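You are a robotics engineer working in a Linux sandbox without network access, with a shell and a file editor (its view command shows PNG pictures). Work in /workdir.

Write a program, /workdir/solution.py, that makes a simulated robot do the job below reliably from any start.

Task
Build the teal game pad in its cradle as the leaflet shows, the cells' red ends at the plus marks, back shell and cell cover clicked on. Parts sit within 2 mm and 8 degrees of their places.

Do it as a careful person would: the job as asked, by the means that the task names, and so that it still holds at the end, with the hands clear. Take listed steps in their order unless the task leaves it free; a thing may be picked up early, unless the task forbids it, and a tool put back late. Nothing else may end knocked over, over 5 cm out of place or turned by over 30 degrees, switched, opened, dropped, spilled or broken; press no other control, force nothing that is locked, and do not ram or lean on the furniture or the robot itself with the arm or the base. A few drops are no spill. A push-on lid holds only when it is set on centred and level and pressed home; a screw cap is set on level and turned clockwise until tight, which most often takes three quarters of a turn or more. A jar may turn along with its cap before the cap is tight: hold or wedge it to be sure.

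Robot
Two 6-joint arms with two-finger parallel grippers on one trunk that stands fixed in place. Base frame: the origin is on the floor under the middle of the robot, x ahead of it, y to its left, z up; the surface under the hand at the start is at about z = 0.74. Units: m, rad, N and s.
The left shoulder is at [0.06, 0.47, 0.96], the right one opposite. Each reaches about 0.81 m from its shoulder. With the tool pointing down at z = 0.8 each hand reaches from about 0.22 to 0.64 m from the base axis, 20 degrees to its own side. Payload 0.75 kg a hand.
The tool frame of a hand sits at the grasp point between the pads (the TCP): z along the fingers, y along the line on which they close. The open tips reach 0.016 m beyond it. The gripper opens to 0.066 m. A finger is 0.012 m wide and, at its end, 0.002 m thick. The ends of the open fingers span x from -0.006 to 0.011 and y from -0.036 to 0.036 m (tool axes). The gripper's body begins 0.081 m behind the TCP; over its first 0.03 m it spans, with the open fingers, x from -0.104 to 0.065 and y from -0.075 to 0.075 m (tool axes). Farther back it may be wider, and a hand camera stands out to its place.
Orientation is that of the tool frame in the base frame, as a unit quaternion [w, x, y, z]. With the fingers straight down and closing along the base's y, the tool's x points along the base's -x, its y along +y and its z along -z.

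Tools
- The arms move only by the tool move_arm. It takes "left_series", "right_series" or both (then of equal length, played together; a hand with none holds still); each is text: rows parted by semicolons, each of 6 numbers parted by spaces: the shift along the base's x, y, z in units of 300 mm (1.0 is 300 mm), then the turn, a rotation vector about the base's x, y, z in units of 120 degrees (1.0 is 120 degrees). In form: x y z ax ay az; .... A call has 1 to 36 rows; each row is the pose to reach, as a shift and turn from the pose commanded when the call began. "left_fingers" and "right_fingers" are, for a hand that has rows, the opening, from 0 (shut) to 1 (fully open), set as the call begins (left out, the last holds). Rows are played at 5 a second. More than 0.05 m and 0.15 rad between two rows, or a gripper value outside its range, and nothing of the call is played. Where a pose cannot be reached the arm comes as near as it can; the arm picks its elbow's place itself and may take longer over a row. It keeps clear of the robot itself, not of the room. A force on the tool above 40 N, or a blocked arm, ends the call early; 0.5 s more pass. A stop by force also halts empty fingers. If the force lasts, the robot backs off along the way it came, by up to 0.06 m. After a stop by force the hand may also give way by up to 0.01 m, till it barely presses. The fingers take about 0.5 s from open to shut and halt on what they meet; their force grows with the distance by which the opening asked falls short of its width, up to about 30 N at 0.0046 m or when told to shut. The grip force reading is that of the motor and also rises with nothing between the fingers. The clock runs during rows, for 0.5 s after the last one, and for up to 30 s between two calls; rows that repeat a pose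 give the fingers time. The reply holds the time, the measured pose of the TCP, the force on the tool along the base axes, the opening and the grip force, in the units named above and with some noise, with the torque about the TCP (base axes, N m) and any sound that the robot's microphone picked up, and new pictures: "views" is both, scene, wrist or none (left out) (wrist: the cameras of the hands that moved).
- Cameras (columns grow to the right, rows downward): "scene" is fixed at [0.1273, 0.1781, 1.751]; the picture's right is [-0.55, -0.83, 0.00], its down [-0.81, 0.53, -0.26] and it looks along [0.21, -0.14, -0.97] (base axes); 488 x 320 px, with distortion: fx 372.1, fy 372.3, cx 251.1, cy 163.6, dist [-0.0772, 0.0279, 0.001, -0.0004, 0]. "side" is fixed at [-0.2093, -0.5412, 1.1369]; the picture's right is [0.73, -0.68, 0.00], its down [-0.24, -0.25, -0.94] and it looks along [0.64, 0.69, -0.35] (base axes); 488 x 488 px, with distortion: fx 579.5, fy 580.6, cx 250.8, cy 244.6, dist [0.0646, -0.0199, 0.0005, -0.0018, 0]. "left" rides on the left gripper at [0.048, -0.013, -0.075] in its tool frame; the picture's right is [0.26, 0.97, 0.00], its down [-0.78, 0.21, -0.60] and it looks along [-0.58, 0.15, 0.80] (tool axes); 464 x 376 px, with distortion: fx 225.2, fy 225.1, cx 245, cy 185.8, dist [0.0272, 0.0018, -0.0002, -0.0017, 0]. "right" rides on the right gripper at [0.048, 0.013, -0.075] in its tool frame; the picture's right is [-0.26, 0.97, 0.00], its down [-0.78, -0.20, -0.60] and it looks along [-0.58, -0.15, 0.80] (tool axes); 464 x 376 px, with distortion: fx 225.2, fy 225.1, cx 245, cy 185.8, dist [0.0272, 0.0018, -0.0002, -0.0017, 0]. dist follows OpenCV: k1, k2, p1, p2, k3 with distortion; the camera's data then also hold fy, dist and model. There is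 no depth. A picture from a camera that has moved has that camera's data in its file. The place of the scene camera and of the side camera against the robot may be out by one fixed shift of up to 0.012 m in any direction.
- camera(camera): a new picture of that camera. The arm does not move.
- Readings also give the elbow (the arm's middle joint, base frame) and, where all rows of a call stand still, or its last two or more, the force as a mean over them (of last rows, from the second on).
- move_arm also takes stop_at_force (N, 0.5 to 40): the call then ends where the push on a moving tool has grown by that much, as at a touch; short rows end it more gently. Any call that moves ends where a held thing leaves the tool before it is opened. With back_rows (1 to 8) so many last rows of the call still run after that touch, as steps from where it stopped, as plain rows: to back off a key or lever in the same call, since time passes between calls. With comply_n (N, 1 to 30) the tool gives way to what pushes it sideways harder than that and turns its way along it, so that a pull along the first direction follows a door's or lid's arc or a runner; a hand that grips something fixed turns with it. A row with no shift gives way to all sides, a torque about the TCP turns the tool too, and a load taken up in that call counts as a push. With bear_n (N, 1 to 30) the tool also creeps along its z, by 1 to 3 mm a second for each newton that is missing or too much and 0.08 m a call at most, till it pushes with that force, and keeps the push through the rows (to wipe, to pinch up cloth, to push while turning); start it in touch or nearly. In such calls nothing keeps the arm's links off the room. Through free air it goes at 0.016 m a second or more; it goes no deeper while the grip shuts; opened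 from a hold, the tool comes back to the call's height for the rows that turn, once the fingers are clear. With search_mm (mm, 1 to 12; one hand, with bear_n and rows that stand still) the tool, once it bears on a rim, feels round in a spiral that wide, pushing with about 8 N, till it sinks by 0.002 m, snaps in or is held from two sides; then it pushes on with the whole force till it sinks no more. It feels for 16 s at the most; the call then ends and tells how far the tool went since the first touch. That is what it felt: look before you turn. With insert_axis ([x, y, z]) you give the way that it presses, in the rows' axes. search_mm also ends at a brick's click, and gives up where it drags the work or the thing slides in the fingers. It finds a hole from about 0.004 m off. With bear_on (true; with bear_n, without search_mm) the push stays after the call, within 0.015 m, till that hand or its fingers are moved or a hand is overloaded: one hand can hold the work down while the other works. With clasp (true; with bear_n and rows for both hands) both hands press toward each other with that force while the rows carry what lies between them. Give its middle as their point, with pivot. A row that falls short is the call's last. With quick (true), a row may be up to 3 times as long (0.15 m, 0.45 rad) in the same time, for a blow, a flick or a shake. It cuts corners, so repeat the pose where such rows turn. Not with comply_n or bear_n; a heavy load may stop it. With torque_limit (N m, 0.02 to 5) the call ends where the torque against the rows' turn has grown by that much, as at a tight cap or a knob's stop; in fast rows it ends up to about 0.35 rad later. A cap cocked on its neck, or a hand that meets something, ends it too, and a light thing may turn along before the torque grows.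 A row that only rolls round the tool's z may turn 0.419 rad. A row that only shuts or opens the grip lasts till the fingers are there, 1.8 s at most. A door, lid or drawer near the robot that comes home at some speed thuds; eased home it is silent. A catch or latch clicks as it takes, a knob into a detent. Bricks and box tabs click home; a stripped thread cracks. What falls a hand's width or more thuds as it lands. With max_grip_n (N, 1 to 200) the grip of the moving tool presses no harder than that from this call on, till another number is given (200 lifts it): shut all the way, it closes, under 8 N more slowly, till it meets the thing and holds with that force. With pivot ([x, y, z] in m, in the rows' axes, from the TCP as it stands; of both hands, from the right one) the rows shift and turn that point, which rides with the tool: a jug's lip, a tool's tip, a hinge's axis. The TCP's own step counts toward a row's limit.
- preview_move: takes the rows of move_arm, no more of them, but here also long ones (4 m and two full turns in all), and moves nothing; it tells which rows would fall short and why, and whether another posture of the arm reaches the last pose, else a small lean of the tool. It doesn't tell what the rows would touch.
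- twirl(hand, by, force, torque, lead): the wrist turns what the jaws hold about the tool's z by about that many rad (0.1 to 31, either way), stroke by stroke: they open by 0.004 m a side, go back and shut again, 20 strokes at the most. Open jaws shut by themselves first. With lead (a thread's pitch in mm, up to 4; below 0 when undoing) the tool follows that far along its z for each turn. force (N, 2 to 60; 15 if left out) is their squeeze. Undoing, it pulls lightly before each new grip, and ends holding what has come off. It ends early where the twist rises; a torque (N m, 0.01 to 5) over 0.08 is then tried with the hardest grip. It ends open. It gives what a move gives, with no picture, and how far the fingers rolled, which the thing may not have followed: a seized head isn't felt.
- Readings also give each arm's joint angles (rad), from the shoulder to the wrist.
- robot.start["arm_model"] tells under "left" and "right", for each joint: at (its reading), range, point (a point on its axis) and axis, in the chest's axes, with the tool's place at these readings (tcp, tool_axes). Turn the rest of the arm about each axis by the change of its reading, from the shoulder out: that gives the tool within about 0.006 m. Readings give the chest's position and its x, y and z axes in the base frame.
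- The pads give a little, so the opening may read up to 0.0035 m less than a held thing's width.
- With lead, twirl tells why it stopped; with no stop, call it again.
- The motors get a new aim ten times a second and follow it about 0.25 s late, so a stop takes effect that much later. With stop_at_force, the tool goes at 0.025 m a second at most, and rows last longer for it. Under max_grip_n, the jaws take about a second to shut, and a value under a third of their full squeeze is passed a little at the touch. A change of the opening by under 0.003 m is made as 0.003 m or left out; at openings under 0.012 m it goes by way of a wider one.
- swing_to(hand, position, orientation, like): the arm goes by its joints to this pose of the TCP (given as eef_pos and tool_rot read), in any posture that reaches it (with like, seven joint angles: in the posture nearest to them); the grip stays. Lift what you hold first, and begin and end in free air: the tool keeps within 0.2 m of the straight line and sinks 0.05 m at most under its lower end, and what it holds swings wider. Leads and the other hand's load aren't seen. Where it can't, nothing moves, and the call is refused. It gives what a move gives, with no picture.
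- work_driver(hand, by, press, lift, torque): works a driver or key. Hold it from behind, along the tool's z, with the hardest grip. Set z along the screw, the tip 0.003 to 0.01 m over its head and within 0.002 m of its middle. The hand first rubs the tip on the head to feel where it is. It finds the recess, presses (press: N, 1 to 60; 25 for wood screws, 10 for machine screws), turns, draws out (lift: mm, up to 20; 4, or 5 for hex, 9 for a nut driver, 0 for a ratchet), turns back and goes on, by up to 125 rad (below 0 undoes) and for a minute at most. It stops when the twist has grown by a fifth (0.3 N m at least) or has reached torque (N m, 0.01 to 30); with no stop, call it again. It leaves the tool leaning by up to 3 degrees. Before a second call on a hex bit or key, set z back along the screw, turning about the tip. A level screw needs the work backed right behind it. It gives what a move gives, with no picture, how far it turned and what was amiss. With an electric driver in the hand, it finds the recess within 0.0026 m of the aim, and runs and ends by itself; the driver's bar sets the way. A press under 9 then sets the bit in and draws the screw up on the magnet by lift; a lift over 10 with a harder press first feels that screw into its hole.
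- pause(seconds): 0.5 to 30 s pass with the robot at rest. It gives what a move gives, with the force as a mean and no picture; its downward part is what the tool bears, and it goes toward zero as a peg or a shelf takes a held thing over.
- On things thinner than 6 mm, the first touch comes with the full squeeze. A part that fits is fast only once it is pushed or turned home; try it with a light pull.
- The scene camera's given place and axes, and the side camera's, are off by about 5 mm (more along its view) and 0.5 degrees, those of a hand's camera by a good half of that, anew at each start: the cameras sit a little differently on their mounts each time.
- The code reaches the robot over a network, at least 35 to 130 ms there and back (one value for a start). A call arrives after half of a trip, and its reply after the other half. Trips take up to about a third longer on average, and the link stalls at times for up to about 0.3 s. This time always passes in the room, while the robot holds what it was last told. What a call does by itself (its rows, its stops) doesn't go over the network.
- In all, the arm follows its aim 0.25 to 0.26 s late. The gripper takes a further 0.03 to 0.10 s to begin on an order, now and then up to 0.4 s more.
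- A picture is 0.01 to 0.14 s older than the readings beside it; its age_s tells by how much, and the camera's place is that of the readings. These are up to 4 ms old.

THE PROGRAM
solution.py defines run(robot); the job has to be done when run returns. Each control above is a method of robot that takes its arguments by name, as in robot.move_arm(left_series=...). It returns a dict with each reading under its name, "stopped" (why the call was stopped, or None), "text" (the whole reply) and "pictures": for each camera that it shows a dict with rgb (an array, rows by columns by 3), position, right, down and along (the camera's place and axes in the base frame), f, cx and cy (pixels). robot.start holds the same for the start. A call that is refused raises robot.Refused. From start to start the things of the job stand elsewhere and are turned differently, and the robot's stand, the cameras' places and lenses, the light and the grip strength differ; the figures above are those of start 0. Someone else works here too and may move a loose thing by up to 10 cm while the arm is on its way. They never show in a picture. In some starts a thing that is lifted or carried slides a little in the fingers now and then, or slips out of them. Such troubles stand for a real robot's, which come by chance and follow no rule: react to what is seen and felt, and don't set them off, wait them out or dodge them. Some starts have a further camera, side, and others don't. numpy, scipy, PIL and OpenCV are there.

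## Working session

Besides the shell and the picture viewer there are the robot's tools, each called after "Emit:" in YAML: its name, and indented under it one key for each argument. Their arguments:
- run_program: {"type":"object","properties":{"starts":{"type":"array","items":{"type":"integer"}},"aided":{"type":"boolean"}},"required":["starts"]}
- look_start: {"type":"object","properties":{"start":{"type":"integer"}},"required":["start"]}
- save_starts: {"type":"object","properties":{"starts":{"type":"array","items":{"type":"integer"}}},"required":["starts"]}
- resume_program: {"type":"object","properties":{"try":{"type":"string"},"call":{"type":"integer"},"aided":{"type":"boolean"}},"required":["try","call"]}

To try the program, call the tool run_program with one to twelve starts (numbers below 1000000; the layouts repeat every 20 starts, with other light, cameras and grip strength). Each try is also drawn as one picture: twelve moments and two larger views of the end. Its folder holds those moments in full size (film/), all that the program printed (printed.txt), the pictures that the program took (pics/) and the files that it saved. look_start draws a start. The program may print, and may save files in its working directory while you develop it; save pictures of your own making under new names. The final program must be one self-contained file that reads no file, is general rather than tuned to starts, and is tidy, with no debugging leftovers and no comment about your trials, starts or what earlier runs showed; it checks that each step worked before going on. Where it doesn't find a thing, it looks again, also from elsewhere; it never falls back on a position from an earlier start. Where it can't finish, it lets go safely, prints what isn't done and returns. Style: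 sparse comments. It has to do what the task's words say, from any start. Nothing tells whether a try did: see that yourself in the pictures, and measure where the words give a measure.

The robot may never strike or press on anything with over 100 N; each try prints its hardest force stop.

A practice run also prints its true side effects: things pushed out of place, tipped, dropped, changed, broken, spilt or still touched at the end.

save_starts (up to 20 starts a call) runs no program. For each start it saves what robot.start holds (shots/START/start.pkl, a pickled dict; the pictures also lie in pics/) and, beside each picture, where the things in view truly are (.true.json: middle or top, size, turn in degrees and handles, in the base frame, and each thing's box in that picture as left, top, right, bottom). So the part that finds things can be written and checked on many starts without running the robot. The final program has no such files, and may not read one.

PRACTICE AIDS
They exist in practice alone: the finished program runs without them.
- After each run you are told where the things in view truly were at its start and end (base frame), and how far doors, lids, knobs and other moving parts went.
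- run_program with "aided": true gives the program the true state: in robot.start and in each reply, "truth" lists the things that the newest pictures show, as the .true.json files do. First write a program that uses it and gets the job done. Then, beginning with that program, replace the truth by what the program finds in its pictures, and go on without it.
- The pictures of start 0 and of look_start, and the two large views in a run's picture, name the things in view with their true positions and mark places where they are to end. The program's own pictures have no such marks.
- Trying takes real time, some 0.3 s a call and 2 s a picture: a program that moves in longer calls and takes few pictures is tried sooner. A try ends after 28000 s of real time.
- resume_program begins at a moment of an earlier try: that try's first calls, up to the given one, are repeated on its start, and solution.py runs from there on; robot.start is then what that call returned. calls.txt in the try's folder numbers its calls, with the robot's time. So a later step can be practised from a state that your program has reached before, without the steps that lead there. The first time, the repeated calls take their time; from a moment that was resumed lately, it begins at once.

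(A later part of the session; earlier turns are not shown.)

```bash
cd /workdir && wc -l src/*.py && cat build.sh && cat dev/rec.py
```

```text
   227 src/a_geometry.py
   255 src/b_arm.py
   217 src/c_vision.py
    87 src/d_fingers.py
   202 src/e_parts.py
    46 src/f_calibration.py
   189 src/g_planning.py
   285 src/h_search.py
   659 src/i_job.py
  2167 total
#!/bin/bash
cd /workdir; cat src/*.py dev/rec.py "$@" > solution.py; python -c "import ast;ast.parse(open('solution.py').read())"


import os, pickle, time
_T0 = time.time()
_CALLS = [0]
def trace(*a):
    with open('trace.txt', 'a') as f:
        with np.printoptions(precision=2, suppress=True, linewidth=200):
            print(f'[{_CALLS[0]}]', *[round(float(x), 2) if isinstance(x, (float, np.floating)) else x for x in a], file=f)
def dump(**k):
    with open('log.pkl', 'ab') as f: pickle.dump(dict(call=_CALLS[0], **k), f)
def record(arm, path, free):
    dump(what='follow', side=arm.side, path=np.array(path), free=free, q=arm.q, aim=arm.aim, seen=arm.picture is not None, errors=arm.errors.copy(), force=arm.force)
def slim(r):
    r = {k: v for k, v in r.items() if k not in ('text',)}
    if r.get('pictures'): r['pictures'] = {n: {k: v for k, v in p.items() if k != 'rgb'} for n, p in r['pictures'].items()}
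    return r
class Recorder:
    def __init__(self, robot):
        self.robot, self.start, self.Refused = robot, robot.start, robot.Refused
        dump(what='start', reply=slim(robot.start))
    def __getattr__(self, name):
        def call(**k):
            r = getattr(self.robot, name)(**k); _CALLS[0] += 1
            dump(what='call', name=name, args=k, reply=slim(r))
            extra = {k: v for k, v in r.items() if v and not k.startswith(('left_', 'right_', 'chest', 'clock', 'text', 'pictures', 'truth', 'stops so')) and 'joints allow' not in k}
            if extra: trace(extra)
            return r
        return call
def shown(sighting, thing, why=''):
    dump(what='sight', side=sighting.picture.arm.side, kind=thing.kind.name, camera=sighting.camera, pose=sighting.pose, support=sighting.support, count=sighting.count, why=why, mount=sighting.picture.arm.mount, gap=sighting.picture.gap)

KINDS = {k.name: k for k in [*KEYS.values(), MENU, CROSS, MOTOR, SHOULDER, SQUARE, NARROW, BOARD, CELL, BACK, COVER, FRONT, CRADLE]}
_ARM = ('mount', 'errors', 'encoder_bias', 'drift_doubt', 'opening', 'hold', 'aim', 'astray', 'mat', 'q')
def checkpoint(job):
    state = dict(clock=job.busy.reply['clock'], busy=job.arms.index(job.busy), mat=job.mat, bare=(job.bare * 255).astype(np.uint8), width=job.width, grasp=job.grasp, surveyed=job.surveyed,
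                 things=[(t.kind.name, t.pose, STEPS.index(t.step) if t.step else None, t.local, t.sure) for t in job.things],
                 last={k.name: v for k, v in job.last_seen.items()},
                 arms=[({k: getattr(a, k) for k in _ARM}, job.things.index(a.load) if a.load else None) for a in job.arms])
    os.makedirs('states', exist_ok=True)
    with open(f'states/{_CALLS[0]}.pkl', 'wb') as f: pickle.dump(state, f)
def load_state(job, state):
    job.things = [Thing(KINDS[n], T, None if s is None else STEPS[s], *L) for n, T, s, *L in state['things']]
    job.front, job.mat, job.bare, job.width = job.things[0], state['mat'], state['bare'].astype(np.float32) / 255, state['width']
    job.grasp = state.get('grasp'); job.surveyed = state.get('surveyed', levelled(job.front.pose))
    job.busy, job.last_seen = job.arms[state['busy']], {KINDS[k]: v for k, v in state['last'].items()}
    for a, (d, load) in zip(job.arms, state['arms']):
        a.__dict__.update(d); a.load = None if load is None else job.things[load]
def restore(job):
    if job.robot.start['clock'] < 1: return False
    import glob
    s = os.getcwd().split('_start')[-1].split('_')[0]
    for f in sorted(glob.glob(f'../*_start{s}*/states/*.pkl'), reverse=True):
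        state = pickle.load(open(f, 'rb'))
        if abs(state['clock'] - job.robot.start['clock']) < 0.02:
            load_state(job, state); _CALLS[0] = int(os.path.basename(f)[:-4]); trace('restored', f); return True
    raise SystemExit('no state')
def skip_steps():
    n = int(os.getcwd().split('_start')[-1].split('_')[0])
    todo = {1: STEPS[4:], 2: STEPS[14:], 3: STEPS[7:11] + STEPS[14:], 4: STEPS[9:11] + STEPS[14:], 5: STEPS[9:11]}.get(n // 100, STEPS)
    Job.open_steps = lambda self: [step for step in todo if not any(thing.step is step for thing in self.things)]
def told(plan):
    trace('STEP', plan.thing.kind.name, plan.arm.side, plan.cost, 'seat' if plan.seats else 'relay', 'lean', angle(plan.pick[:3, 2], -Z), angle(plan.put[:3, 2], -Z), plan.thing.middle, 'width', plan.width, plan.thing.sure, 'at', carry(plan.grasp, TIP))
```

```bash
cd /workdir && grep -n "bare" src/*.py
```

```text
src/h_search.py:265:    """The middle of the blue mat and a map of where it lies bare."""
src/h_search.py:266:    bare = mosaic(views, 'mat', TABLE)
src/h_search.py:267:    response = cv2.blur(bare, tuple(int(side / PITCH) | 1 for side in MAT[::-1]), borderType=cv2.BORDER_CONSTANT)
src/h_search.py:268:    return BENCH[np.unravel_index(response.argmax(), response.shape)], bare
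src/i_job.py:160:        self.busy = self.front = self.surveyed = self.mat = self.bare = self.grasp = self.width = None
src/i_job.py:212:        self.mat, self.bare = find_mat(views)
src/i_job.py:360:        """Spots of bare mat with room for the thing and the fingers, each nearest to a handy place."""
src/i_job.py:361:        taken = cv2.blur(self.bare, (5, 5)) < 0.35
```

```bash
cd /workdir && sed -n 1,340p src/i_job.py
```

```text
# ---------------------------------------------------------------- the job

SHELL_FLOOR = TABLE + 14.6
EMPTY = 0.8
OVERVIEW = ((270, 330, -15), (420, 330, -10), (540, 330, 5), (520, 130, 10), (420, 90, -10), (270, 90, -15))
SHELL_VIEWS = ((50, 10, 0, 210), (165, 10, 15, 180), (100, 0, -20, 160), (-20, -15, -15, 160), (-85, 0, 20, 170), (-160, 20, 0, 160))
CHECK_VIEWS = ((180, 27), (0, 38), (90, 36), (-90, 36))
SURVEY = ((150, 270), (0, 270), (-150, 270), (-150, 130), (-150, 0), (150, 130), (150, 0),
          (170, -140), (170, -280), (110, -390), (0, -270), (-20, -400), (-150, -400), (-150, -270), (-150, -140), (0, -140))


def slanted(azimuth, slant):
    return spin(Z * np.radians(azimuth)) @ spin(-Y * np.radians(slant)) @ -Z


def landmark(find):
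    kind, T = find.thing.kind, settled(find.thing)
    return T, looseness(kind, T, 30, 0.5, 0.2, 10), [seen for seen in find.sightings if seen.support > 0.45]


def repose(views):
    for view in views:
        view.pose = view.arm.tool_at(view.q) @ view.arm.mount


class Insertion:
    """Steers a load into its seat by eye; where it lands on a rim, it is wiggled under a light push.

    Shifts are given outward from the arm's shoulder and across that."""

    def __init__(self, job, arm, step, seat):
        self.job, self.arm, self.step, self.seat, self.thing = job, arm, step, seat, arm.load
        outward = unit((carry(job.front.pose, seat[:3, 3]) - arm.shoulder) * (1, 1, 0))
        self.axes, self.at = np.c_[outward, np.cross(Z, outward), Z], None
        self.bias = (-0.9 if step.kind is BACK else -0.3, 0)

    def tool(self, height, shift=None, turn=(0, 0, 0)):
        shift = self.bias if shift is None else shift
        return nudged(self.job.front.pose @ self.seat, np.r_[self.axes @ (*shift, height), turn]) @ inverse(self.arm.hold)

    def hover(self, height):
        return self.tool(self.step.stroke + height)

    def look(self, radius=0.0):
        """How far the load is off its seat."""
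        if not self.job.watch_load(self.arm) and radius:
            raise Setback(f'the {self.thing.kind.name} slid in the fingers')
        self.job.watch_base(self.arm, self.step.base, radius)
        error = difference(self.thing.pose, self.job.front.pose @ self.seat)
        trace('  ' + __import__('sys')._getframe(1).f_code.co_name.upper(), self.thing.kind.name, np.r_[error[:3] @ self.axes, error[3:] * 57], self.arm.force @ self.axes)  # dev
        self.at = error[:3] @ self.axes
        return self.at

    def wiggle(self, height, count):
        kind, slack, phase = self.thing.kind, self.step.slack, np.arange(1, 33) / 32
        swell = np.sin(np.pi * phase) ** 0.6
        sways = np.c_[(-1) ** count * (1 + 0.5 * count) * np.sin(2 * np.pi * phase), (4 + count) * swell * np.sin(10 * np.pi * phase)]
        twist = 0.07 * count if kind is CROSS else min(0.05, 0.7 / kind.shape.radius) * (kind.turns != ROUND)
        turns = np.outer(twist * swell * np.sin(7 * np.pi * phase), Z)
        tools = [self.tool(max(height - drop, slack - 2), *sway) for drop, *sway in zip(1.8 + 1.7 * phase, sways, turns)]
        tools += [self.tool(max(height - drop, slack - 3), (0, 0)) for drop in (3.8, 4.4)]
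        self.arm.follow(list(self.arm.joints_for(np.array(tools))), free=False, look=True)
        return self.look()

    def lower(self, height):
        self.arm.go(self.tool(height), 1, rest=2, free=False, look=True)
        return self.look()

    def drive(self, height, newtons):
        self.arm.go(self.tool(max(height - 4, -1)), 1, free=False)
        self.arm.push(newtons, look=True)
        return self.look()

    def sink(self):
        """Tells whether the load went in."""
        step = self.step
        height, stalls, entered = step.stroke + 1.5, 0, step.stroke - 0.9 if step.fit == 'tight' else 0.45 * step.stroke
        for _ in range(8):
            aim = height - 4 if height > step.slack + 4.5 else step.slack - 1
            before, (*aside, height) = height, self.wiggle(height, stalls) if stalls else self.lower(aim)
            stalls = 0 if height < (before - 1.2 if stalls else aim + 1.4) else stalls + 1
            enough = entered if stalls or step.fit == 'tight' else step.slack + 1.2
            if height < enough or stalls > (0 if step.fit == 'snap' else 2) or np.hypot(*aside) > 3.8:
                break
        for newtons in (19, 27, 31) if step.fit == 'tight' and height < step.stroke - 0.3 and np.hypot(*aside) < 1.8 else ():
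            *aside, height = self.drive(height, newtons)
            if not 1.2 < height < entered:
                break
        for _ in range(3 * (step.kind is BACK)):
            if np.hypot(*aside) > 1.3 or height > step.stroke + 1:
                *aside, height = self.lower(max(height - 3, 0.5))
        return np.hypot(*aside) < 3 and height < (step.stroke + 3 if step.fit == 'snap' else max(entered, 0.6 * step.stroke))

    def run(self):
        arm, hides_base = self.arm, self.thing.kind is BACK
        if hides_base:
            arm.travel(shifted(self.hover(27), -50 * X), look=True)
            self.look(5)
        arm.travel(self.hover(22), look=True)
        self.look(0 if hides_base else 5)
        for attempt in range(5):
            if attempt:
                arm.relax()
                arm.go(lifted(arm.tool, 8), 2, free=False)
                arm.go(self.hover(14), 3, look=True)
                self.look(3)
            for height in (9, 5, 1.5):
                arm.go(self.hover(height), 4 if height > 5 else 1.5, look=True)
                self.look()
            if self.sink():
                return
        raise Setback(f'the {self.thing.kind.name} does not go in')


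class Hooking(Insertion):
    """A shoulder key dips its low corner into the notch, is drawn against the wall, then along it, then down.

    Shifts are given toward the key's low side and away from the shell."""

    def __init__(self, job, arm, step, seat):
        super().__init__(job, arm, step, seat)
        self.axes = job.front.pose[:3, :3] * (arm.sign, 1, 1)

    def hover(self, height):
        inward = 0.25 * min(height, 12) + 0.3
        return self.tool(self.step.stroke + height, (inward - 3.2, 1.5 - inward), np.radians(-1.2 * self.arm.sign) * Z)

    def slide(self, *target, sway=0.0):
        phase = np.linspace(0, 1, 25 if sway else 3 + int(np.linalg.norm(target - self.at)))[1:]
        tools = []
        for (*shift, height), wave in zip(self.at + np.outer(phase, target - self.at), sway * np.sin(6 * np.pi * phase)):
            turn = np.radians((1.2 + 0.5 * wave) * Z + np.clip(6.5 - height, 0, 3) * self.axes[:, 1])
            tools.append(self.tool(height, np.add(shift, wave), -self.arm.sign * turn))
        self.arm.follow(self.arm.creep(tools), rest=2, free=False, look=True)
        return self.look()

    def sink(self):
        any(self.slide(-3.2, 1.5, height)[2] < 10.2 for height in (9.1, 7.9, 6.7))
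        if self.at[2] > 11.8 or self.slide(-2.2, -2.3, 8.3)[1] < -1.9:
            return False
        if self.at[2] > 8.4 and not any(self.slide(-2.5, -1.3, height)[2] < 8.4 for height in (6.9, 5.5, 4.1)):
            return False
        if not any(self.slide(along, -1.4, 6.3)[0] > -1.2 for along in (1.5, 3)):
            return False
        sway = 0
        for _ in range(5):
            along, out, height = self.at
            if height < 3.1 or sway > 3 or max(abs(along), abs(out)) > 2.2:
                break
            sway += 1.5 * (self.slide(along + 0.4, out - 0.5, max(height - 5, 1 - sway / 2), sway=sway)[2] > height - 1.5)
        return self.at[2] < 4.8 and abs(self.at[1]) < 2.2


class Job:
    def __init__(self, robot):
        self.robot = robot
        self.arms = [Arm(robot, side) for side in ('left', 'right')]
        self.busy = self.front = self.surveyed = self.mat = self.bare = self.grasp = self.width = None
        self.things, self.last_seen, self.flaws = [], {}, []

    # ------------------------------------------------------------ looking

    def use(self, arm):
        if self.busy not in (None, arm):
            self.busy.travel(self.busy.home)
        self.busy = arm

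    def view_from(self, arm, T):
        self.use(arm)
        arm.travel(T, look=True, opening=FULL_GAP)
        return arm.picture

    def view_of(self, target, distance=160, ray=slanted(0, 12)):
        options = [(*viewpoint(arm, target, distance, ray), arm) for arm in self.arms]
        _, T, arm = min(options, key=lambda option: option[0] + 0.7 * (option[2] is not self.busy))
        return self.view_from(arm, T)

    def survey(self):
        """Calibrates the arms and cameras on the front shell and on the parts that it finds."""
        for arm in self.arms:
            arm.swing(arm.joints_for(arm.home))
        views = []
        for arm in self.arms[::-1]:
            own = [self.view_from(arm, aimed((x, -arm.sign * y, 925), 0, lean)) for x, y, lean in OVERVIEW]
            arm.mount = measure_mount(own, arm.nominal_mount)
            for view in own:
                mask_fingers(view, arm.mount, view.gap)
            views += own
        repose(views)
        self.set_mat(views)
        shell = self.find_shell(views)
        for x, y in SURVEY:
            views.append(self.view_of(np.r_[self.mat + (x, y), TABLE], 190))
        balance(views, self.mat)
        self.things = [self.front, Thing(CRADLE, self.front.pose, local=np.eye(4))]
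        marks = find_parts(views, self.mat, self.things, [[SQUARE, CELL, CROSS, MOTOR, KEYS['pink'], KEYS['purple']]])
        self.surveyed = levelled(calibrate(self.arms, [shell] + [landmark(find) for find in marks if find.score > 0.45])[0])
        self.move_shell(self.surveyed)
        trace('calib2', self.front.pose[:3, 3], heading(self.front.pose), [a.errors * 1000 for a in self.arms])  # dev
        repose(views)
        self.set_mat(views)
        groups = [[BACK], [BOARD, SQUARE, COVER], [NARROW, CELL, CROSS], [SHOULDER, MOTOR, MENU, *KEYS.values()]]
        for find in find_parts(views, self.mat, self.things, groups):
            find.thing.sure = find.score > 0.46
            self.things.append(find.thing)
        dump(what='survey', mat=self.mat, front=self.front.pose, things=[(t.kind.name, t.pose) for t in self.things], arms=[(a.mount, a.errors) for a in self.arms])  # dev

    def set_mat(self, views):
        balance(views, self.arms[0].mat)
        self.mat, self.bare = find_mat(views)
        for arm in self.arms:
            arm.mat = self.mat

    def find_shell(self, views):
        """Looks at the front shell from all round with both hands and returns it as a landmark."""
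        area = np.linalg.norm(BENCH - self.mat, axis=2) < 65
        spots = likely_spots(views, FRONT, [lifted(np.eye(4), SHELL_FLOOR - TABLE)], area, 1)
        if not spots:
            raise Setback('the front shell is not on the mat')
        T = expected = turned(Z, -90, spots[0][0][:3, 3])
        trace('mat', self.mat, 'shell', T[:3, 3])  # dev
        prior, seen = doubt(30, 0.5, 0.1, 5), []
        for arm in self.arms:
            outward = np.degrees(np.arctan2(*(T[:3, 3] - arm.shoulder)[1::-1]))
            for roll, lean, side, distance in SHELL_VIEWS * 2:
                count = sum(s.picture.arm is arm for s in seen)
                if count == len(SHELL_VIEWS):
                    break
                ray = spin(Z * np.radians(outward)) @ spin(X * np.radians(side)) @ slanted(0, lean + 15)
                view = self.view_from(arm, viewpoint(arm, T[:3, 3], distance, ray, outward + roll)[1])
                views.append(view)
                guesses = [lifted(T, rise) @ turned(Z, yaw) for yaw in ((-9, -6, -3, 0, 3, 6, 9) if count < 3 else (0,))
                           for rise in ((-10, 0, 10) if count < 1 else (0,))]
                start = max((sweep(view, FRONT.shape, U, 40 if count < 2 else 12) for U in guesses), key=lambda item: item[0])[1]
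                sighting = fit(view, FRONT.shape, start, doubt(30, 30, 10, 10), (6, 4, 3, 2, 1.5, 1, 0.8, 0.8))
                trace('shell', arm.side, sighting.support, sighting.count)  # dev
                if sighting.support > 0.45 and sighting.count > 150:
                    seen.append(sighting)
                    T, = calibrate(self.arms, [(expected, prior, seen)])
            if count < 3:
                raise Setback('the front shell cannot be made out')
        repose(views)
        self.front = Thing(FRONT, T, local=np.eye(4))
        trace('calib', T[:3, 3], heading(T), [a.errors * 1000 for a in self.arms])  # dev
        return expected, prior, seen

    def move_shell(self, T):
        for thing in self.things:
            if thing.local is not None:
                thing.pose = T @ thing.local

    def sight(self, picture, thing, prior, radius=0.0, mean=None):
        others = screens(self.things, thing)
        start = sweep(picture, thing.kind.shape, thing.pose, radius, others)[1] if radius else thing.pose
        seen = fit(picture, thing.kind.shape, start, prior, (3, 2, 1.5, 1, 0.8, 0.8), others, thing.pose if mean is None else mean)
        shown(seen, thing)  # dev
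        return seen

    def watch_base(self, arm, kind, radius=0.0):
        """Finds the shell anew; the cradle and the surveyed place keep the fit from settling on wrong edges."""
        base = next(thing for thing in self.things if thing.kind is kind and thing.local is not None)
        picture, others, usual = arm.picture, screens(self.things, base), self.surveyed @ base.local
        whole, prior = CRADLED if kind is FRONT else kind.shape, doubt(3, 2, 0.3, 1) if radius else doubt(0.7, 0.5, 0.2, 0.3)

        def fitted(shape, start, *spreads):
            return fit(picture, shape, start, prior, spreads, others, levelled(start))

        def apart(seen, T):
            return np.linalg.norm(difference(seen.pose, T)[:3])

        def worth(seen):
            return seen.support - 0.025 * max(apart(seen, usual) - 1, 0)

        seen = fitted(kind.shape, base.pose, 3, 2, 1.5, 1, 0.8, 0.8)
        if radius or worth(seen) < 0.66:
            starts = base.pose, usual, sweep(picture, whole, usual, radius + 4, others)[1]
            rough = max((fitted(whole, start, 3, 2, 1.5, 1) for start in starts), key=worth)
            fine = fitted(kind.shape, rough.pose, 1.5, 1, 0.8, 0.8)
            if apart(seen, fine.pose) > 2.5 or worth(fine) > worth(seen):
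                seen = fine
        shown(seen, base)  # dev
        trace('   base', seen.support, seen.support, seen.count, difference(seen.pose, usual) * [1, 1, 1, 57, 57, 57])  # dev
        if worth(seen) > 0.33 and seen.count > 40:
            self.move_shell(seen.pose @ inverse(base.local))
        elif radius:
            self.move_shell(self.surveyed)

    def watch_load(self, arm, loose=0.5):
        """Finds how the load sits between the fingers; tells whether that is still about as it was taken."""
        thing, axes, expected = arm.load, both(arm.tool[:3, :3]), arm.tool @ arm.hold
        if arm.gap < EMPTY:
            raise Setback(f'the {thing.kind.name} left the fingers')

        def sight(turn, slack, twist, radius):
            thing.pose = arm.tool @ turned(Y, turn, TIP) @ pose(-TIP) @ arm.hold
            prior = axes @ np.diag(np.r_[slack, 0.5, slack, np.radians([0.6, twist, 0.6])] ** -2.0) @ axes.T
            ray = np.r_[unit(thing.middle - arm.picture.pose[:3, 3]), 0, 0, 0]
            prior += looseness(thing.kind, thing.pose, 99, 99, 99, 99) + 40 * np.outer(ray, ray)
            return self.sight(arm.picture, thing, prior, radius)

        def slide(hold, grasp):
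            return np.linalg.norm(difference(inverse(hold) @ pose(TIP), grasp @ pose(TIP)).reshape(2, 3), axis=1)

        def worth(seen):
            return seen.evidence - slide(inverse(arm.tool) @ seen.pose, inverse(arm.hold)) @ (0.4, 9)

        seen = sight(0, loose, 1, 0)
        if seen.support < 0.45:
            wide = max(sight(0, 3, 1.5, 4), sight(0, 4, 1.5, 13), *(sight(turn, 4, 5, 13) for turn in (-12, 12, -25, 25)), key=worth)
            if worth(wide) > 1.15 * seen.evidence + 6 and wide.support > seen.support + 0.04:
                seen = wide
        trace('   held', seen.support, seen.count, axes.T @ difference(seen.pose, expected) * [1, 1, 1, 57, 57, 57])  # dev
        thing.pose = seen.pose if seen.support > thing.kind.clarity else expected
        arm.hold = inverse(arm.tool) @ thing.pose
        return seen.support > 0.24 and arm.holds(self.width) and (slide(arm.hold, self.grasp) < (3.5, 0.15)).all()

    def read_turn(self, thing):
        """The cross key shows its turn only by the square post on its back."""
        moment = 0
        for azimuth in (0, 120, 240):
            view = self.view_of(thing.middle, 125, slanted(azimuth, 13))
            seen = self.sight(view, thing, looseness(CROSS, thing.pose, 8, 0.5, 0.5, 1), 10)
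            if seen.support > CROSS.clarity:
                thing.pose = seen.pose
                moment += squareness(view, seen.pose @ pose(16 * Z))
        trace('   turn', np.degrees(np.angle(moment)) / 4, abs(moment))  # dev
        thing.pose = thing.pose @ turned(Z, np.degrees(np.angle(moment)) / 4)
        if thing.pose[2, 3] < TABLE + 2.5:
            thing.pose = settled(thing)

    def forget(self, thing):
        self.things.remove(thing)
        self.last_seen[thing.kind] = thing.middle

    def seek(self, kind, tries):
        """Looks for a part close to where it was last, then round about, then over the whole bench."""
        last, turn = self.last_seen.pop(kind, None), CHANCE.uniform(0, 360)
        near = np.r_[self.mat if last is None else last[:2], TABLE]
```

```bash
cd /workdir && sed -n 340,660p src/i_job.py
```

```text
        near = np.r_[self.mat if last is None else last[:2], TABLE]
        rounds = [(60, [(near, 150, slanted(turn + azimuth, 22)) for azimuth in (0, 120, 240)]),
                  (170, [(near + spin(Z * np.radians(turn + 60 * k)) @ X * 85, 170, slanted(turn, 12)) for k in range(6)]),
                  (999, [(np.r_[self.mat + at + CHANCE.uniform(-30, 30, 2), TABLE], 180, slanted(turn, 12)) for at in SURVEY])]
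        rivals, views = (MENU, KEYS['white']) if kind in (MENU, KEYS['white']) else (kind,), []
        for radius, looks in rounds[2 * (last is None):]:
            views += [self.view_of(np.maximum(target, (TRUNK + 30, -999, 0)), *look) for target, *look in looks]
            balance(views, self.mat)
            area = search_area(self.mat, [thing for thing in self.things if thing.local is None])
            area *= np.linalg.norm(BENCH - near[:2], axis=2) < radius
            finds = [find for rival in rivals for anyhow in (False, True) for find in search(views, rival, self.things, area, anyhow)]
            finds = [find for find in assign(finds, self.things, needed) if find.thing.kind is kind]
            trace('seek', kind.name, radius, *[f'{f.score:.2f}@{f.thing.middle.round()} up{f.thing.pose[2, 2]:.2f}' for f in finds[:3]])  # dev
            if finds and finds[0].score > max({60: 0.43, 170: 0.46, 999: 0.3}[radius] - 0.015 * tries, 0.27):
                finds[0].thing.sure = radius < 999 or finds[0].score > 0.5
                self.things.append(finds[0].thing)
                return finds[0].thing
        raise Setback(f'no {kind.name} is to be seen')

    def free_spots(self, thing):
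        """Spots of bare mat with room for the thing and the fingers, each nearest to a handy place."""
        taken = cv2.blur(self.bare, (5, 5)) < 0.35
        taken |= (abs(BENCH - self.mat) > MAT / 2).any(2)
        for other in self.things:
            if other is not thing:
                taken[bench_cells(carry(other.pose, other.kind.shape.skin[0]))] = True
        room = PITCH * cv2.distanceTransform((~taken).astype(np.uint8), cv2.DIST_L2, 5)
        spots = BENCH[room >= min(thing.kind.shape.radius + 18, 0.9 * room.max())]
        return [spots[np.linalg.norm(spots - handy, axis=1).argmin()] for handy in ((310, 0), (350, 150), (350, -150), (450, 260), (450, -260))]

    # ------------------------------------------------------------ handling

    def room(self, thing, tool, width):
        """The opening for which the fingers have room beside the thing."""
        return width + Relief([other for other in self.things if other is not thing], thing.middle).stroke(tool, width)

    def pick(self, plan):
        arm, thing, kind = plan.arm, plan.thing, plan.thing.kind
        self.use(arm)
        known = thing.pose = plan.pick @ inverse(plan.grasp)
        thing.local = None
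        prior = looseness(kind, known, 8, *((2, 3) if kind is BOARD else (0.5, 0.5)), 8)
        top = carry(known, kind.shape.corners)[:, 2].max() - carry(plan.pick, TIP)[2]

        def look(radius):
            seen = self.sight(arm.picture, thing, prior, radius, known)
            trace('   see', seen.support, seen.count, difference(seen.pose, thing.pose) * [1, 1, 1, 57, 57, 57])  # dev
            if seen.support > kind.clarity and seen.count > 25:
                thing.pose = seen.pose
            elif radius > 2:
                self.forget(thing)
                raise Setback(f'the {kind.name} is not where it was')
            return both(arm.tool[:3, :3]).T @ difference(thing.pose @ plan.grasp, arm.tool)

        opening = plan.width + 5 if kind is CROSS else self.room(thing, plan.pick, plan.width)
        arm.travel(lifted(plan.pick, top + 28), look=True, opening=opening + 3, max_grip_n=kind.squeeze)
        look(10)
        if (np.linalg.norm(difference(thing.pose, known).reshape(2, 3), axis=1) > (7, 0.17)).any():
            return False
        for attempt in range(4):
            if attempt:
                arm.go(lifted(arm.tool, top + 14), 3, look=True)
                look(2)
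            for height in (top + 8, top + 2.5, 0):
                arm.go(lifted(thing.pose @ plan.grasp, height), 4 if height > top + 5 else 1.5, free=height > 0, look=True, opening=opening)
                miss = look(2 * (height > top + 5))
            if (abs(miss[:3]) < np.array([1.2 + kind.shape.radius / 40, 2, 1.1]) * (1 + attempt / 4)).all():
                break
            trace('   miss', miss)  # dev
        with contextlib.suppress(Setback):
            arm.stay(6, opening=0)
        trace('   gap', arm.gap, plan.width, arm.reply[arm.side + '_grasp_force'], 'miss', miss * [1, 1, 1, 57, 57, 57])  # dev
        width = plan.width if plan.seats else min(kind.grasps[1], key=lambda width: abs(width - 1.3 - arm.gap))
        if arm.astray or not arm.holds(width) or abs(miss[2]) > 3:
            self.forget(thing)
            self.let_go(arm, max(arm.gap + 6, opening))
            raise Setback(f'the grip on the {kind.name} failed')
        arm.load, arm.hold = thing, nudged(inverse(plan.grasp), miss * (1, 0, 1, 0, 1, 0))
        self.grasp, self.width = plan.grasp, width
        arm.go(lifted(arm.tool, 20), 6, look=True)
        self.watch_load(arm, 1)
        return True

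    def let_go(self, arm, opening):
        arm.relax()
        arm.stay(4, opening=opening)
        if arm.gap < arm.opening - 1:
            trace('   blocked', arm.gap, arm.opening)  # dev
            arm.stay(3, opening=min(arm.opening - 3, arm.gap - 1))
        arm.load = None
        arm.go(lifted(arm.tool, 30), 5, free=False, look=True)

    def put_down(self, arm, goal):
        thing = arm.load
        arm.travel(lifted(goal @ inverse(arm.hold), 15), look=True)
        self.watch_load(arm)
        arm.go(lifted(goal @ inverse(arm.hold), 5), 2.5)
        arm.go(lifted(goal @ inverse(arm.hold), -1), 1.5, rest=2, free=False)
        thing.pose = shifted(goal, (arm.tool @ arm.hold - goal)[:3, 3] * (1, 1, 0))
        self.let_go(arm, self.room(thing, arm.tool, max(self.width, arm.gap)))

    def set_aside(self, arm):
        kind, spots = arm.load.kind, self.free_spots(arm.load)
        rests = np.vstack([rest @ kind.symmetries[:1 if rest[2, 2] > 0.99 else None] for rest in kind.rests])
        goals = np.vstack([turned(Z, yaw, (*spot, TABLE)) @ rests for spot in spots for yaw in range(0, 360, 15)])
        tools = goals @ inverse(arm.hold)
        cost = np.minimum(strain(arm, tools) + strain(arm, lifted(tools, 65)), 99) + 10 * tools[:, 2, 2]
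        cost += np.tile([kind.tumble(rest) / 12 for rest in rests], len(goals) // len(rests))
        cost += 200 * (carry_all(tools, HAND_CORNERS)[..., 2].min(1) < TABLE - 2)
        for share in np.array_split(np.arange(len(goals)), len(spots)):
            cost[share] += Relief([thing for thing in self.things if thing is not arm.load], goals[share[0], :3, 3]).clash(kind.shape, goals[share])
        self.put_down(arm, goals[cost.argmin()])

    def press(self, thing, newtons, whim):
        """Presses straight down on the middle of a part with the fingertips."""
        kind, anyhow = thing.kind, range(0, 360, 15)
        top = np.r_[thing.middle[:2], carry(thing.pose, kind.shape.corners)[:, 2].max() + 2.5]
        yaws, opening = {BACK: ((90, 270), FULL_GAP), CELL: ((0, 180), 4), COVER: (anyhow, 28), SQUARE: (anyhow, 16),
                         NARROW: ((90, 270), 16), SHOULDER: ((90, 270), 4)}.get(kind, (anyhow, 3))
        tools = np.array([aimed(top, heading(self.front.pose) + yaw, lean) @ turned(X, side) @ pose(-TIP)
                          for yaw in yaws for lean in range(-40, 41, 4) for side in ((-20, -10, 0, 10, 20) if opening < 5 else (0,))])
        costs = np.array([strain(arm, lifted(tools, -20)) + strain(arm, lifted(tools, 40)) + 30 * tools[:, 2, 2] + (arm is not self.busy) for arm in self.arms])
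        which, k = np.unravel_index((costs + whim * CHANCE.random(costs.shape)).argmin(), costs.shape)
        arm, local = self.arms[which], inverse(self.front.pose) @ tools[k]
        dip = top[2] - carry(tools[k], on_fingers(finger_section(TIP[2]), opening))[..., 2].min()
        self.use(arm)
        arm.travel(lifted(tools[k], dip + 25), look=True, opening=opening)
        self.watch_base(arm, {CELL: BOARD, BACK: BACK, COVER: BACK}.get(kind, FRONT), 4)
        for height in (10, 4, -1.5):
            arm.go(lifted(self.front.pose @ local, height + dip * (kind is not CELL)), 1.5 + height / 4 * (height > 0), free=height > 0)
        trace(' PRESS', kind.name, arm.side, angle(tools[k][:3, 2], -Z), dip)  # dev
        with contextlib.suppress(Setback):
            arm.push(newtons)
        arm.travel(lifted(tools[k], dip + 30), look=True)

    def locate(self, view, base):
        """The view with its camera's pose in the shell's frame, as the base in the picture tells it."""
        self.watch_base(view.arm, base, 4)
        return view, inverse(self.front.pose) @ view.pose

    def misfit(self, thing, step, cameras):
        """Measures a part in the views; tells how far it is off its pose, in units of what may pass."""
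        kind, others = thing.kind, screens(self.things, thing)
        for view, camera in cameras.items():
            view.pose = self.front.pose @ camera
        balance(list(cameras), self.mat)
        views = list(cameras) if len(cameras) <= 5 else ranked(list(cameras), thing.middle, kind.shape.radius, others)[:5]
        find = max((examine(views, kind, lifted(thing.pose, rise * step.stroke), others, 3, 5) for rise in (0, 0.5, 1)), key=lambda find: find.score)
        error = both(self.front.pose[:3, :3]).T @ difference(*(T @ pose(kind.shape.middle) for T in (find.thing.pose, thing.pose)))
        trace(' CHECK', kind.name, find.score, error * [1, 1, 1, 57, 57, 57], [round(float(s.support), 2) for s in find.sightings])  # dev
        dump(what='check', kind=kind.name, error=error, score=find.score, cameras=list(cameras.values()))  # dev
        return find, error / step.margins

    def inspect(self, thing, step, seat):
        """Looks at a part in its seat from several sides and returns its misfit."""
        thing.pose, thing.local, thing.sure = self.front.pose @ seat, seat, False
        cameras = dict([self.locate(self.busy.picture, step.base)])
        for pair in (CHECK_VIEWS[:2], CHECK_VIEWS[2:]):
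            cameras.update(self.locate(self.view_of(thing.middle, 125, slanted(*look)), step.base) for look in pair)
            find, error = self.misfit(thing, step, cameras)
            if find.score > 0.45 and (np.delete(abs(error), [2] * (step.fit == 'snap')) < 0.75).all():
                break
        if find.score < 0.3:
            self.forget(thing)
            raise Setback(f'the {thing.kind.name} is not in its seat')
        thing.pose, thing.local, thing.sure = find.thing.pose, inverse(self.front.pose) @ find.thing.pose, True
        return error

    def review(self, kinds):
        """Makes sure that the seated parts of these kinds are still in place, before another one hides them."""
        trace('REVIEW')  # dev
        cameras = dict(self.locate(self.view_of(carry(self.front.pose, (x, 5, 0)), 135, slanted(*look)), FRONT)
                       for x in (-45, 45) for look in CHECK_VIEWS)
        for thing in [thing for thing in self.things if thing.step and thing.kind in kinds]:
            find, error = self.misfit(thing, thing.step, cameras)
            if find.score < 0.25 or (abs(error) > 1.15).any():
                step, thing.step = thing.step, None
                self.view_of(thing.middle, 125)
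                self.secure(thing, step, thing.local, self.snaps)

    def secure(self, thing, step, seat, snaps):
        """Checks the part in its seat, and presses it home where it lies true but high, or has not clicked."""
        presses, leeway, proud, askew = {'loose': (1, 0.3, -1, 1.4), 'tight': (3, 0.3, 0, 2.2), 'snap': (3, 0, 2.5, 1.4)}[step.fit]
        for attempt in range(presses + 1):
            if step.fit == 'snap' and self.snaps > snaps:
                break
            error = self.inspect(thing, step, seat)
            if (abs(error) < 1 + leeway * attempt).all() and (step.fit != 'snap' or attempt == presses):
                break
            entered = (error * step.margins)[2] < step.stroke + proud and abs(np.delete(error, 2)).max() < askew
            if entered and attempt < presses and thing.kind is not BOARD:
                self.press(thing, 11 if step.fit == 'loose' else 35, 3 * attempt)
            elif entered and step.fit == 'tight':
                self.flaws.append(f'{thing.kind.name} fully home')
            else:
                raise Setback(f'the {thing.kind.name} does not sit right')
        thing.step, thing.local = step, seat
        self.move_shell(self.front.pose)

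    @property
    def snaps(self):
        return sum(arm.snaps for arm in self.arms)

    def place(self, plan, step):
        arm, thing, snaps = plan.arm, plan.thing, self.snaps
        goal = lifted(inverse(self.front.pose) @ plan.put @ inverse(plan.grasp), -step.slack)
        (Hooking if thing.kind is SHOULDER else Insertion)(self, arm, step, goal).run()
        self.let_go(arm, plan.width + 4 if thing.kind is SQUARE else self.room(thing, arm.tool, plan.width))
        self.secure(thing, step, step.nearest_seat(goal), snaps)

    def plan(self, thing, step, detour, whim):
        goals = np.array([step.goals(self.front.pose, arm) for arm in self.arms])
        return plan_transfer(self.arms, self.things, thing, goals, self.free_spots(thing), detour, whim)

    def relay(self, plan):
        fallen = plan.thing.kind.tumble(plan.pick @ inverse(plan.grasp)) > FALLEN
        self.put_down(plan.arm, plan.put @ inverse(plan.grasp))
        if fallen:
            self.forget(plan.thing)

    def clear_away(self, things):
        """Moves the first of these loose things that can be moved to a free spot."""
        for thing in things:
            plan = self.plan(thing, next(step for step in STEPS if step.kind is thing.kind), -99, 1)
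            told(plan)  # dev
            if np.isfinite(plan.cost) and not plan.seats:
                if self.pick(plan):
                    self.relay(plan)
                return

    def fetch(self, step, tries):
        """Looks for a part that is missing; it may lie in its seat, or under the board."""
        try:
            thing = self.seek(step.kind, tries)
        except Setback:
            self.clear_away([thing for thing in self.things if thing.kind is BOARD and not thing.step and thing.middle[2] > TABLE + 10])
            raise
        seat = step.nearest_seat(inverse(self.front.pose) @ thing.pose)
        if (abs(difference(self.front.pose @ seat, thing.pose)) < (3, 3, step.stroke + 3, 0.3, 0.3, 0.3)).all():
            self.secure(thing, step, seat, self.snaps)

    def advance(self, step, tries, setbacks):
        """Takes a part one leg nearer to its seat."""
        loose = [thing for thing in self.things if thing.kind is step.kind and not thing.step]
        if not loose or step.kind in self.last_seen:
            return self.fetch(step, tries)
        loose = [thing for thing in loose if (abs(carry(inverse(self.front.pose), thing.middle)) < (95, 45, 99)).all()] or loose
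        if step.kind is CROSS and loose[0].sure and loose[0].pose[2, 2] > 0.9:
            self.read_turn(loose[0])
        plan = min((self.plan(thing, step, 3 + setbacks, 0.5 * setbacks) for thing in loose), key=lambda plan: plan.cost + 3 * (not plan.thing.sure))
        told(plan)  # dev
        if not plan.thing.sure:
            self.forget(plan.thing)
        elif not np.isfinite(plan.cost):
            self.clear_away(obstacles(self.arms, self.things, plan.thing))
            self.forget(plan.thing)
            raise Setback(f'the {step.kind.name} cannot be reached')
        elif self.pick(plan):
            self.place(plan, step) if plan.seats else self.relay(plan)

    def recover(self):
        """Leaves the working hand empty, with its load put down or noted as lost."""
        arm = self.busy
        arm.stay(6)
        if arm.gap > EMPTY and not arm.opening:
            self.set_aside(arm)
        else:
            arm.load.pose = arm.tool @ arm.hold
            self.forget(arm.load)
            self.let_go(arm, self.width + 4)

    def open_steps(self):
        return [step for step in STEPS if not any(thing.step is step for thing in self.things)]

    def build(self):
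        tries, setbacks, reviewed = dict.fromkeys(STEPS, 0), dict.fromkeys(STEPS, 0), set()
        while self.open_steps() and tries[step := self.open_steps()[0]] < 18:
            checkpoint(self)  # dev
            try:
                if self.busy.load:
                    self.recover()
                if step.hides and step not in reviewed:
                    self.review(step.hides)
                    reviewed.add(step)
                self.advance(step, tries[step], setbacks[step])
            except (Setback, self.robot.Refused) as setback:
                print(f'{step.kind.name}: {setback}')
                trace('SETBACK', setback)  # dev
                setbacks[step] += 1
                if setbacks[step] > 4: break  # dev
            tries[step] += 1

    def finish(self):
        """Lets go and takes the hands clear."""
        for arm in sorted(self.arms, key=lambda arm: arm is not self.busy):
            for _ in range(3):
                with contextlib.suppress(Setback, self.robot.Refused):
                    if arm.load:
                        self.recover()
                    arm.travel(arm.home)
                    break


def run(robot):
    robot = Recorder(robot)  # dev
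    job = Job(robot)
    if restore(job): job.survey = lambda: 0  # dev
    skip_steps()  # dev
    for _ in range(3):
        try:
            job.survey()
        except (Setback, robot.Refused) as setback:
            print(f'survey: {setback}')
        else:
            job.build()
            break
    job.finish()
    left = [step.kind.name for step in job.open_steps()] + job.flaws
    print('Not done: ' + ', '.join(left) if left else 'The game pad is built.')
    print('real', round(time.time() - _T0), 'cpu', round(time.process_time()), 'sim', job.busy.reply['clock'], 'MB', __import__('resource').getrusage(0).ru_maxrss // 1024)  # dev
```

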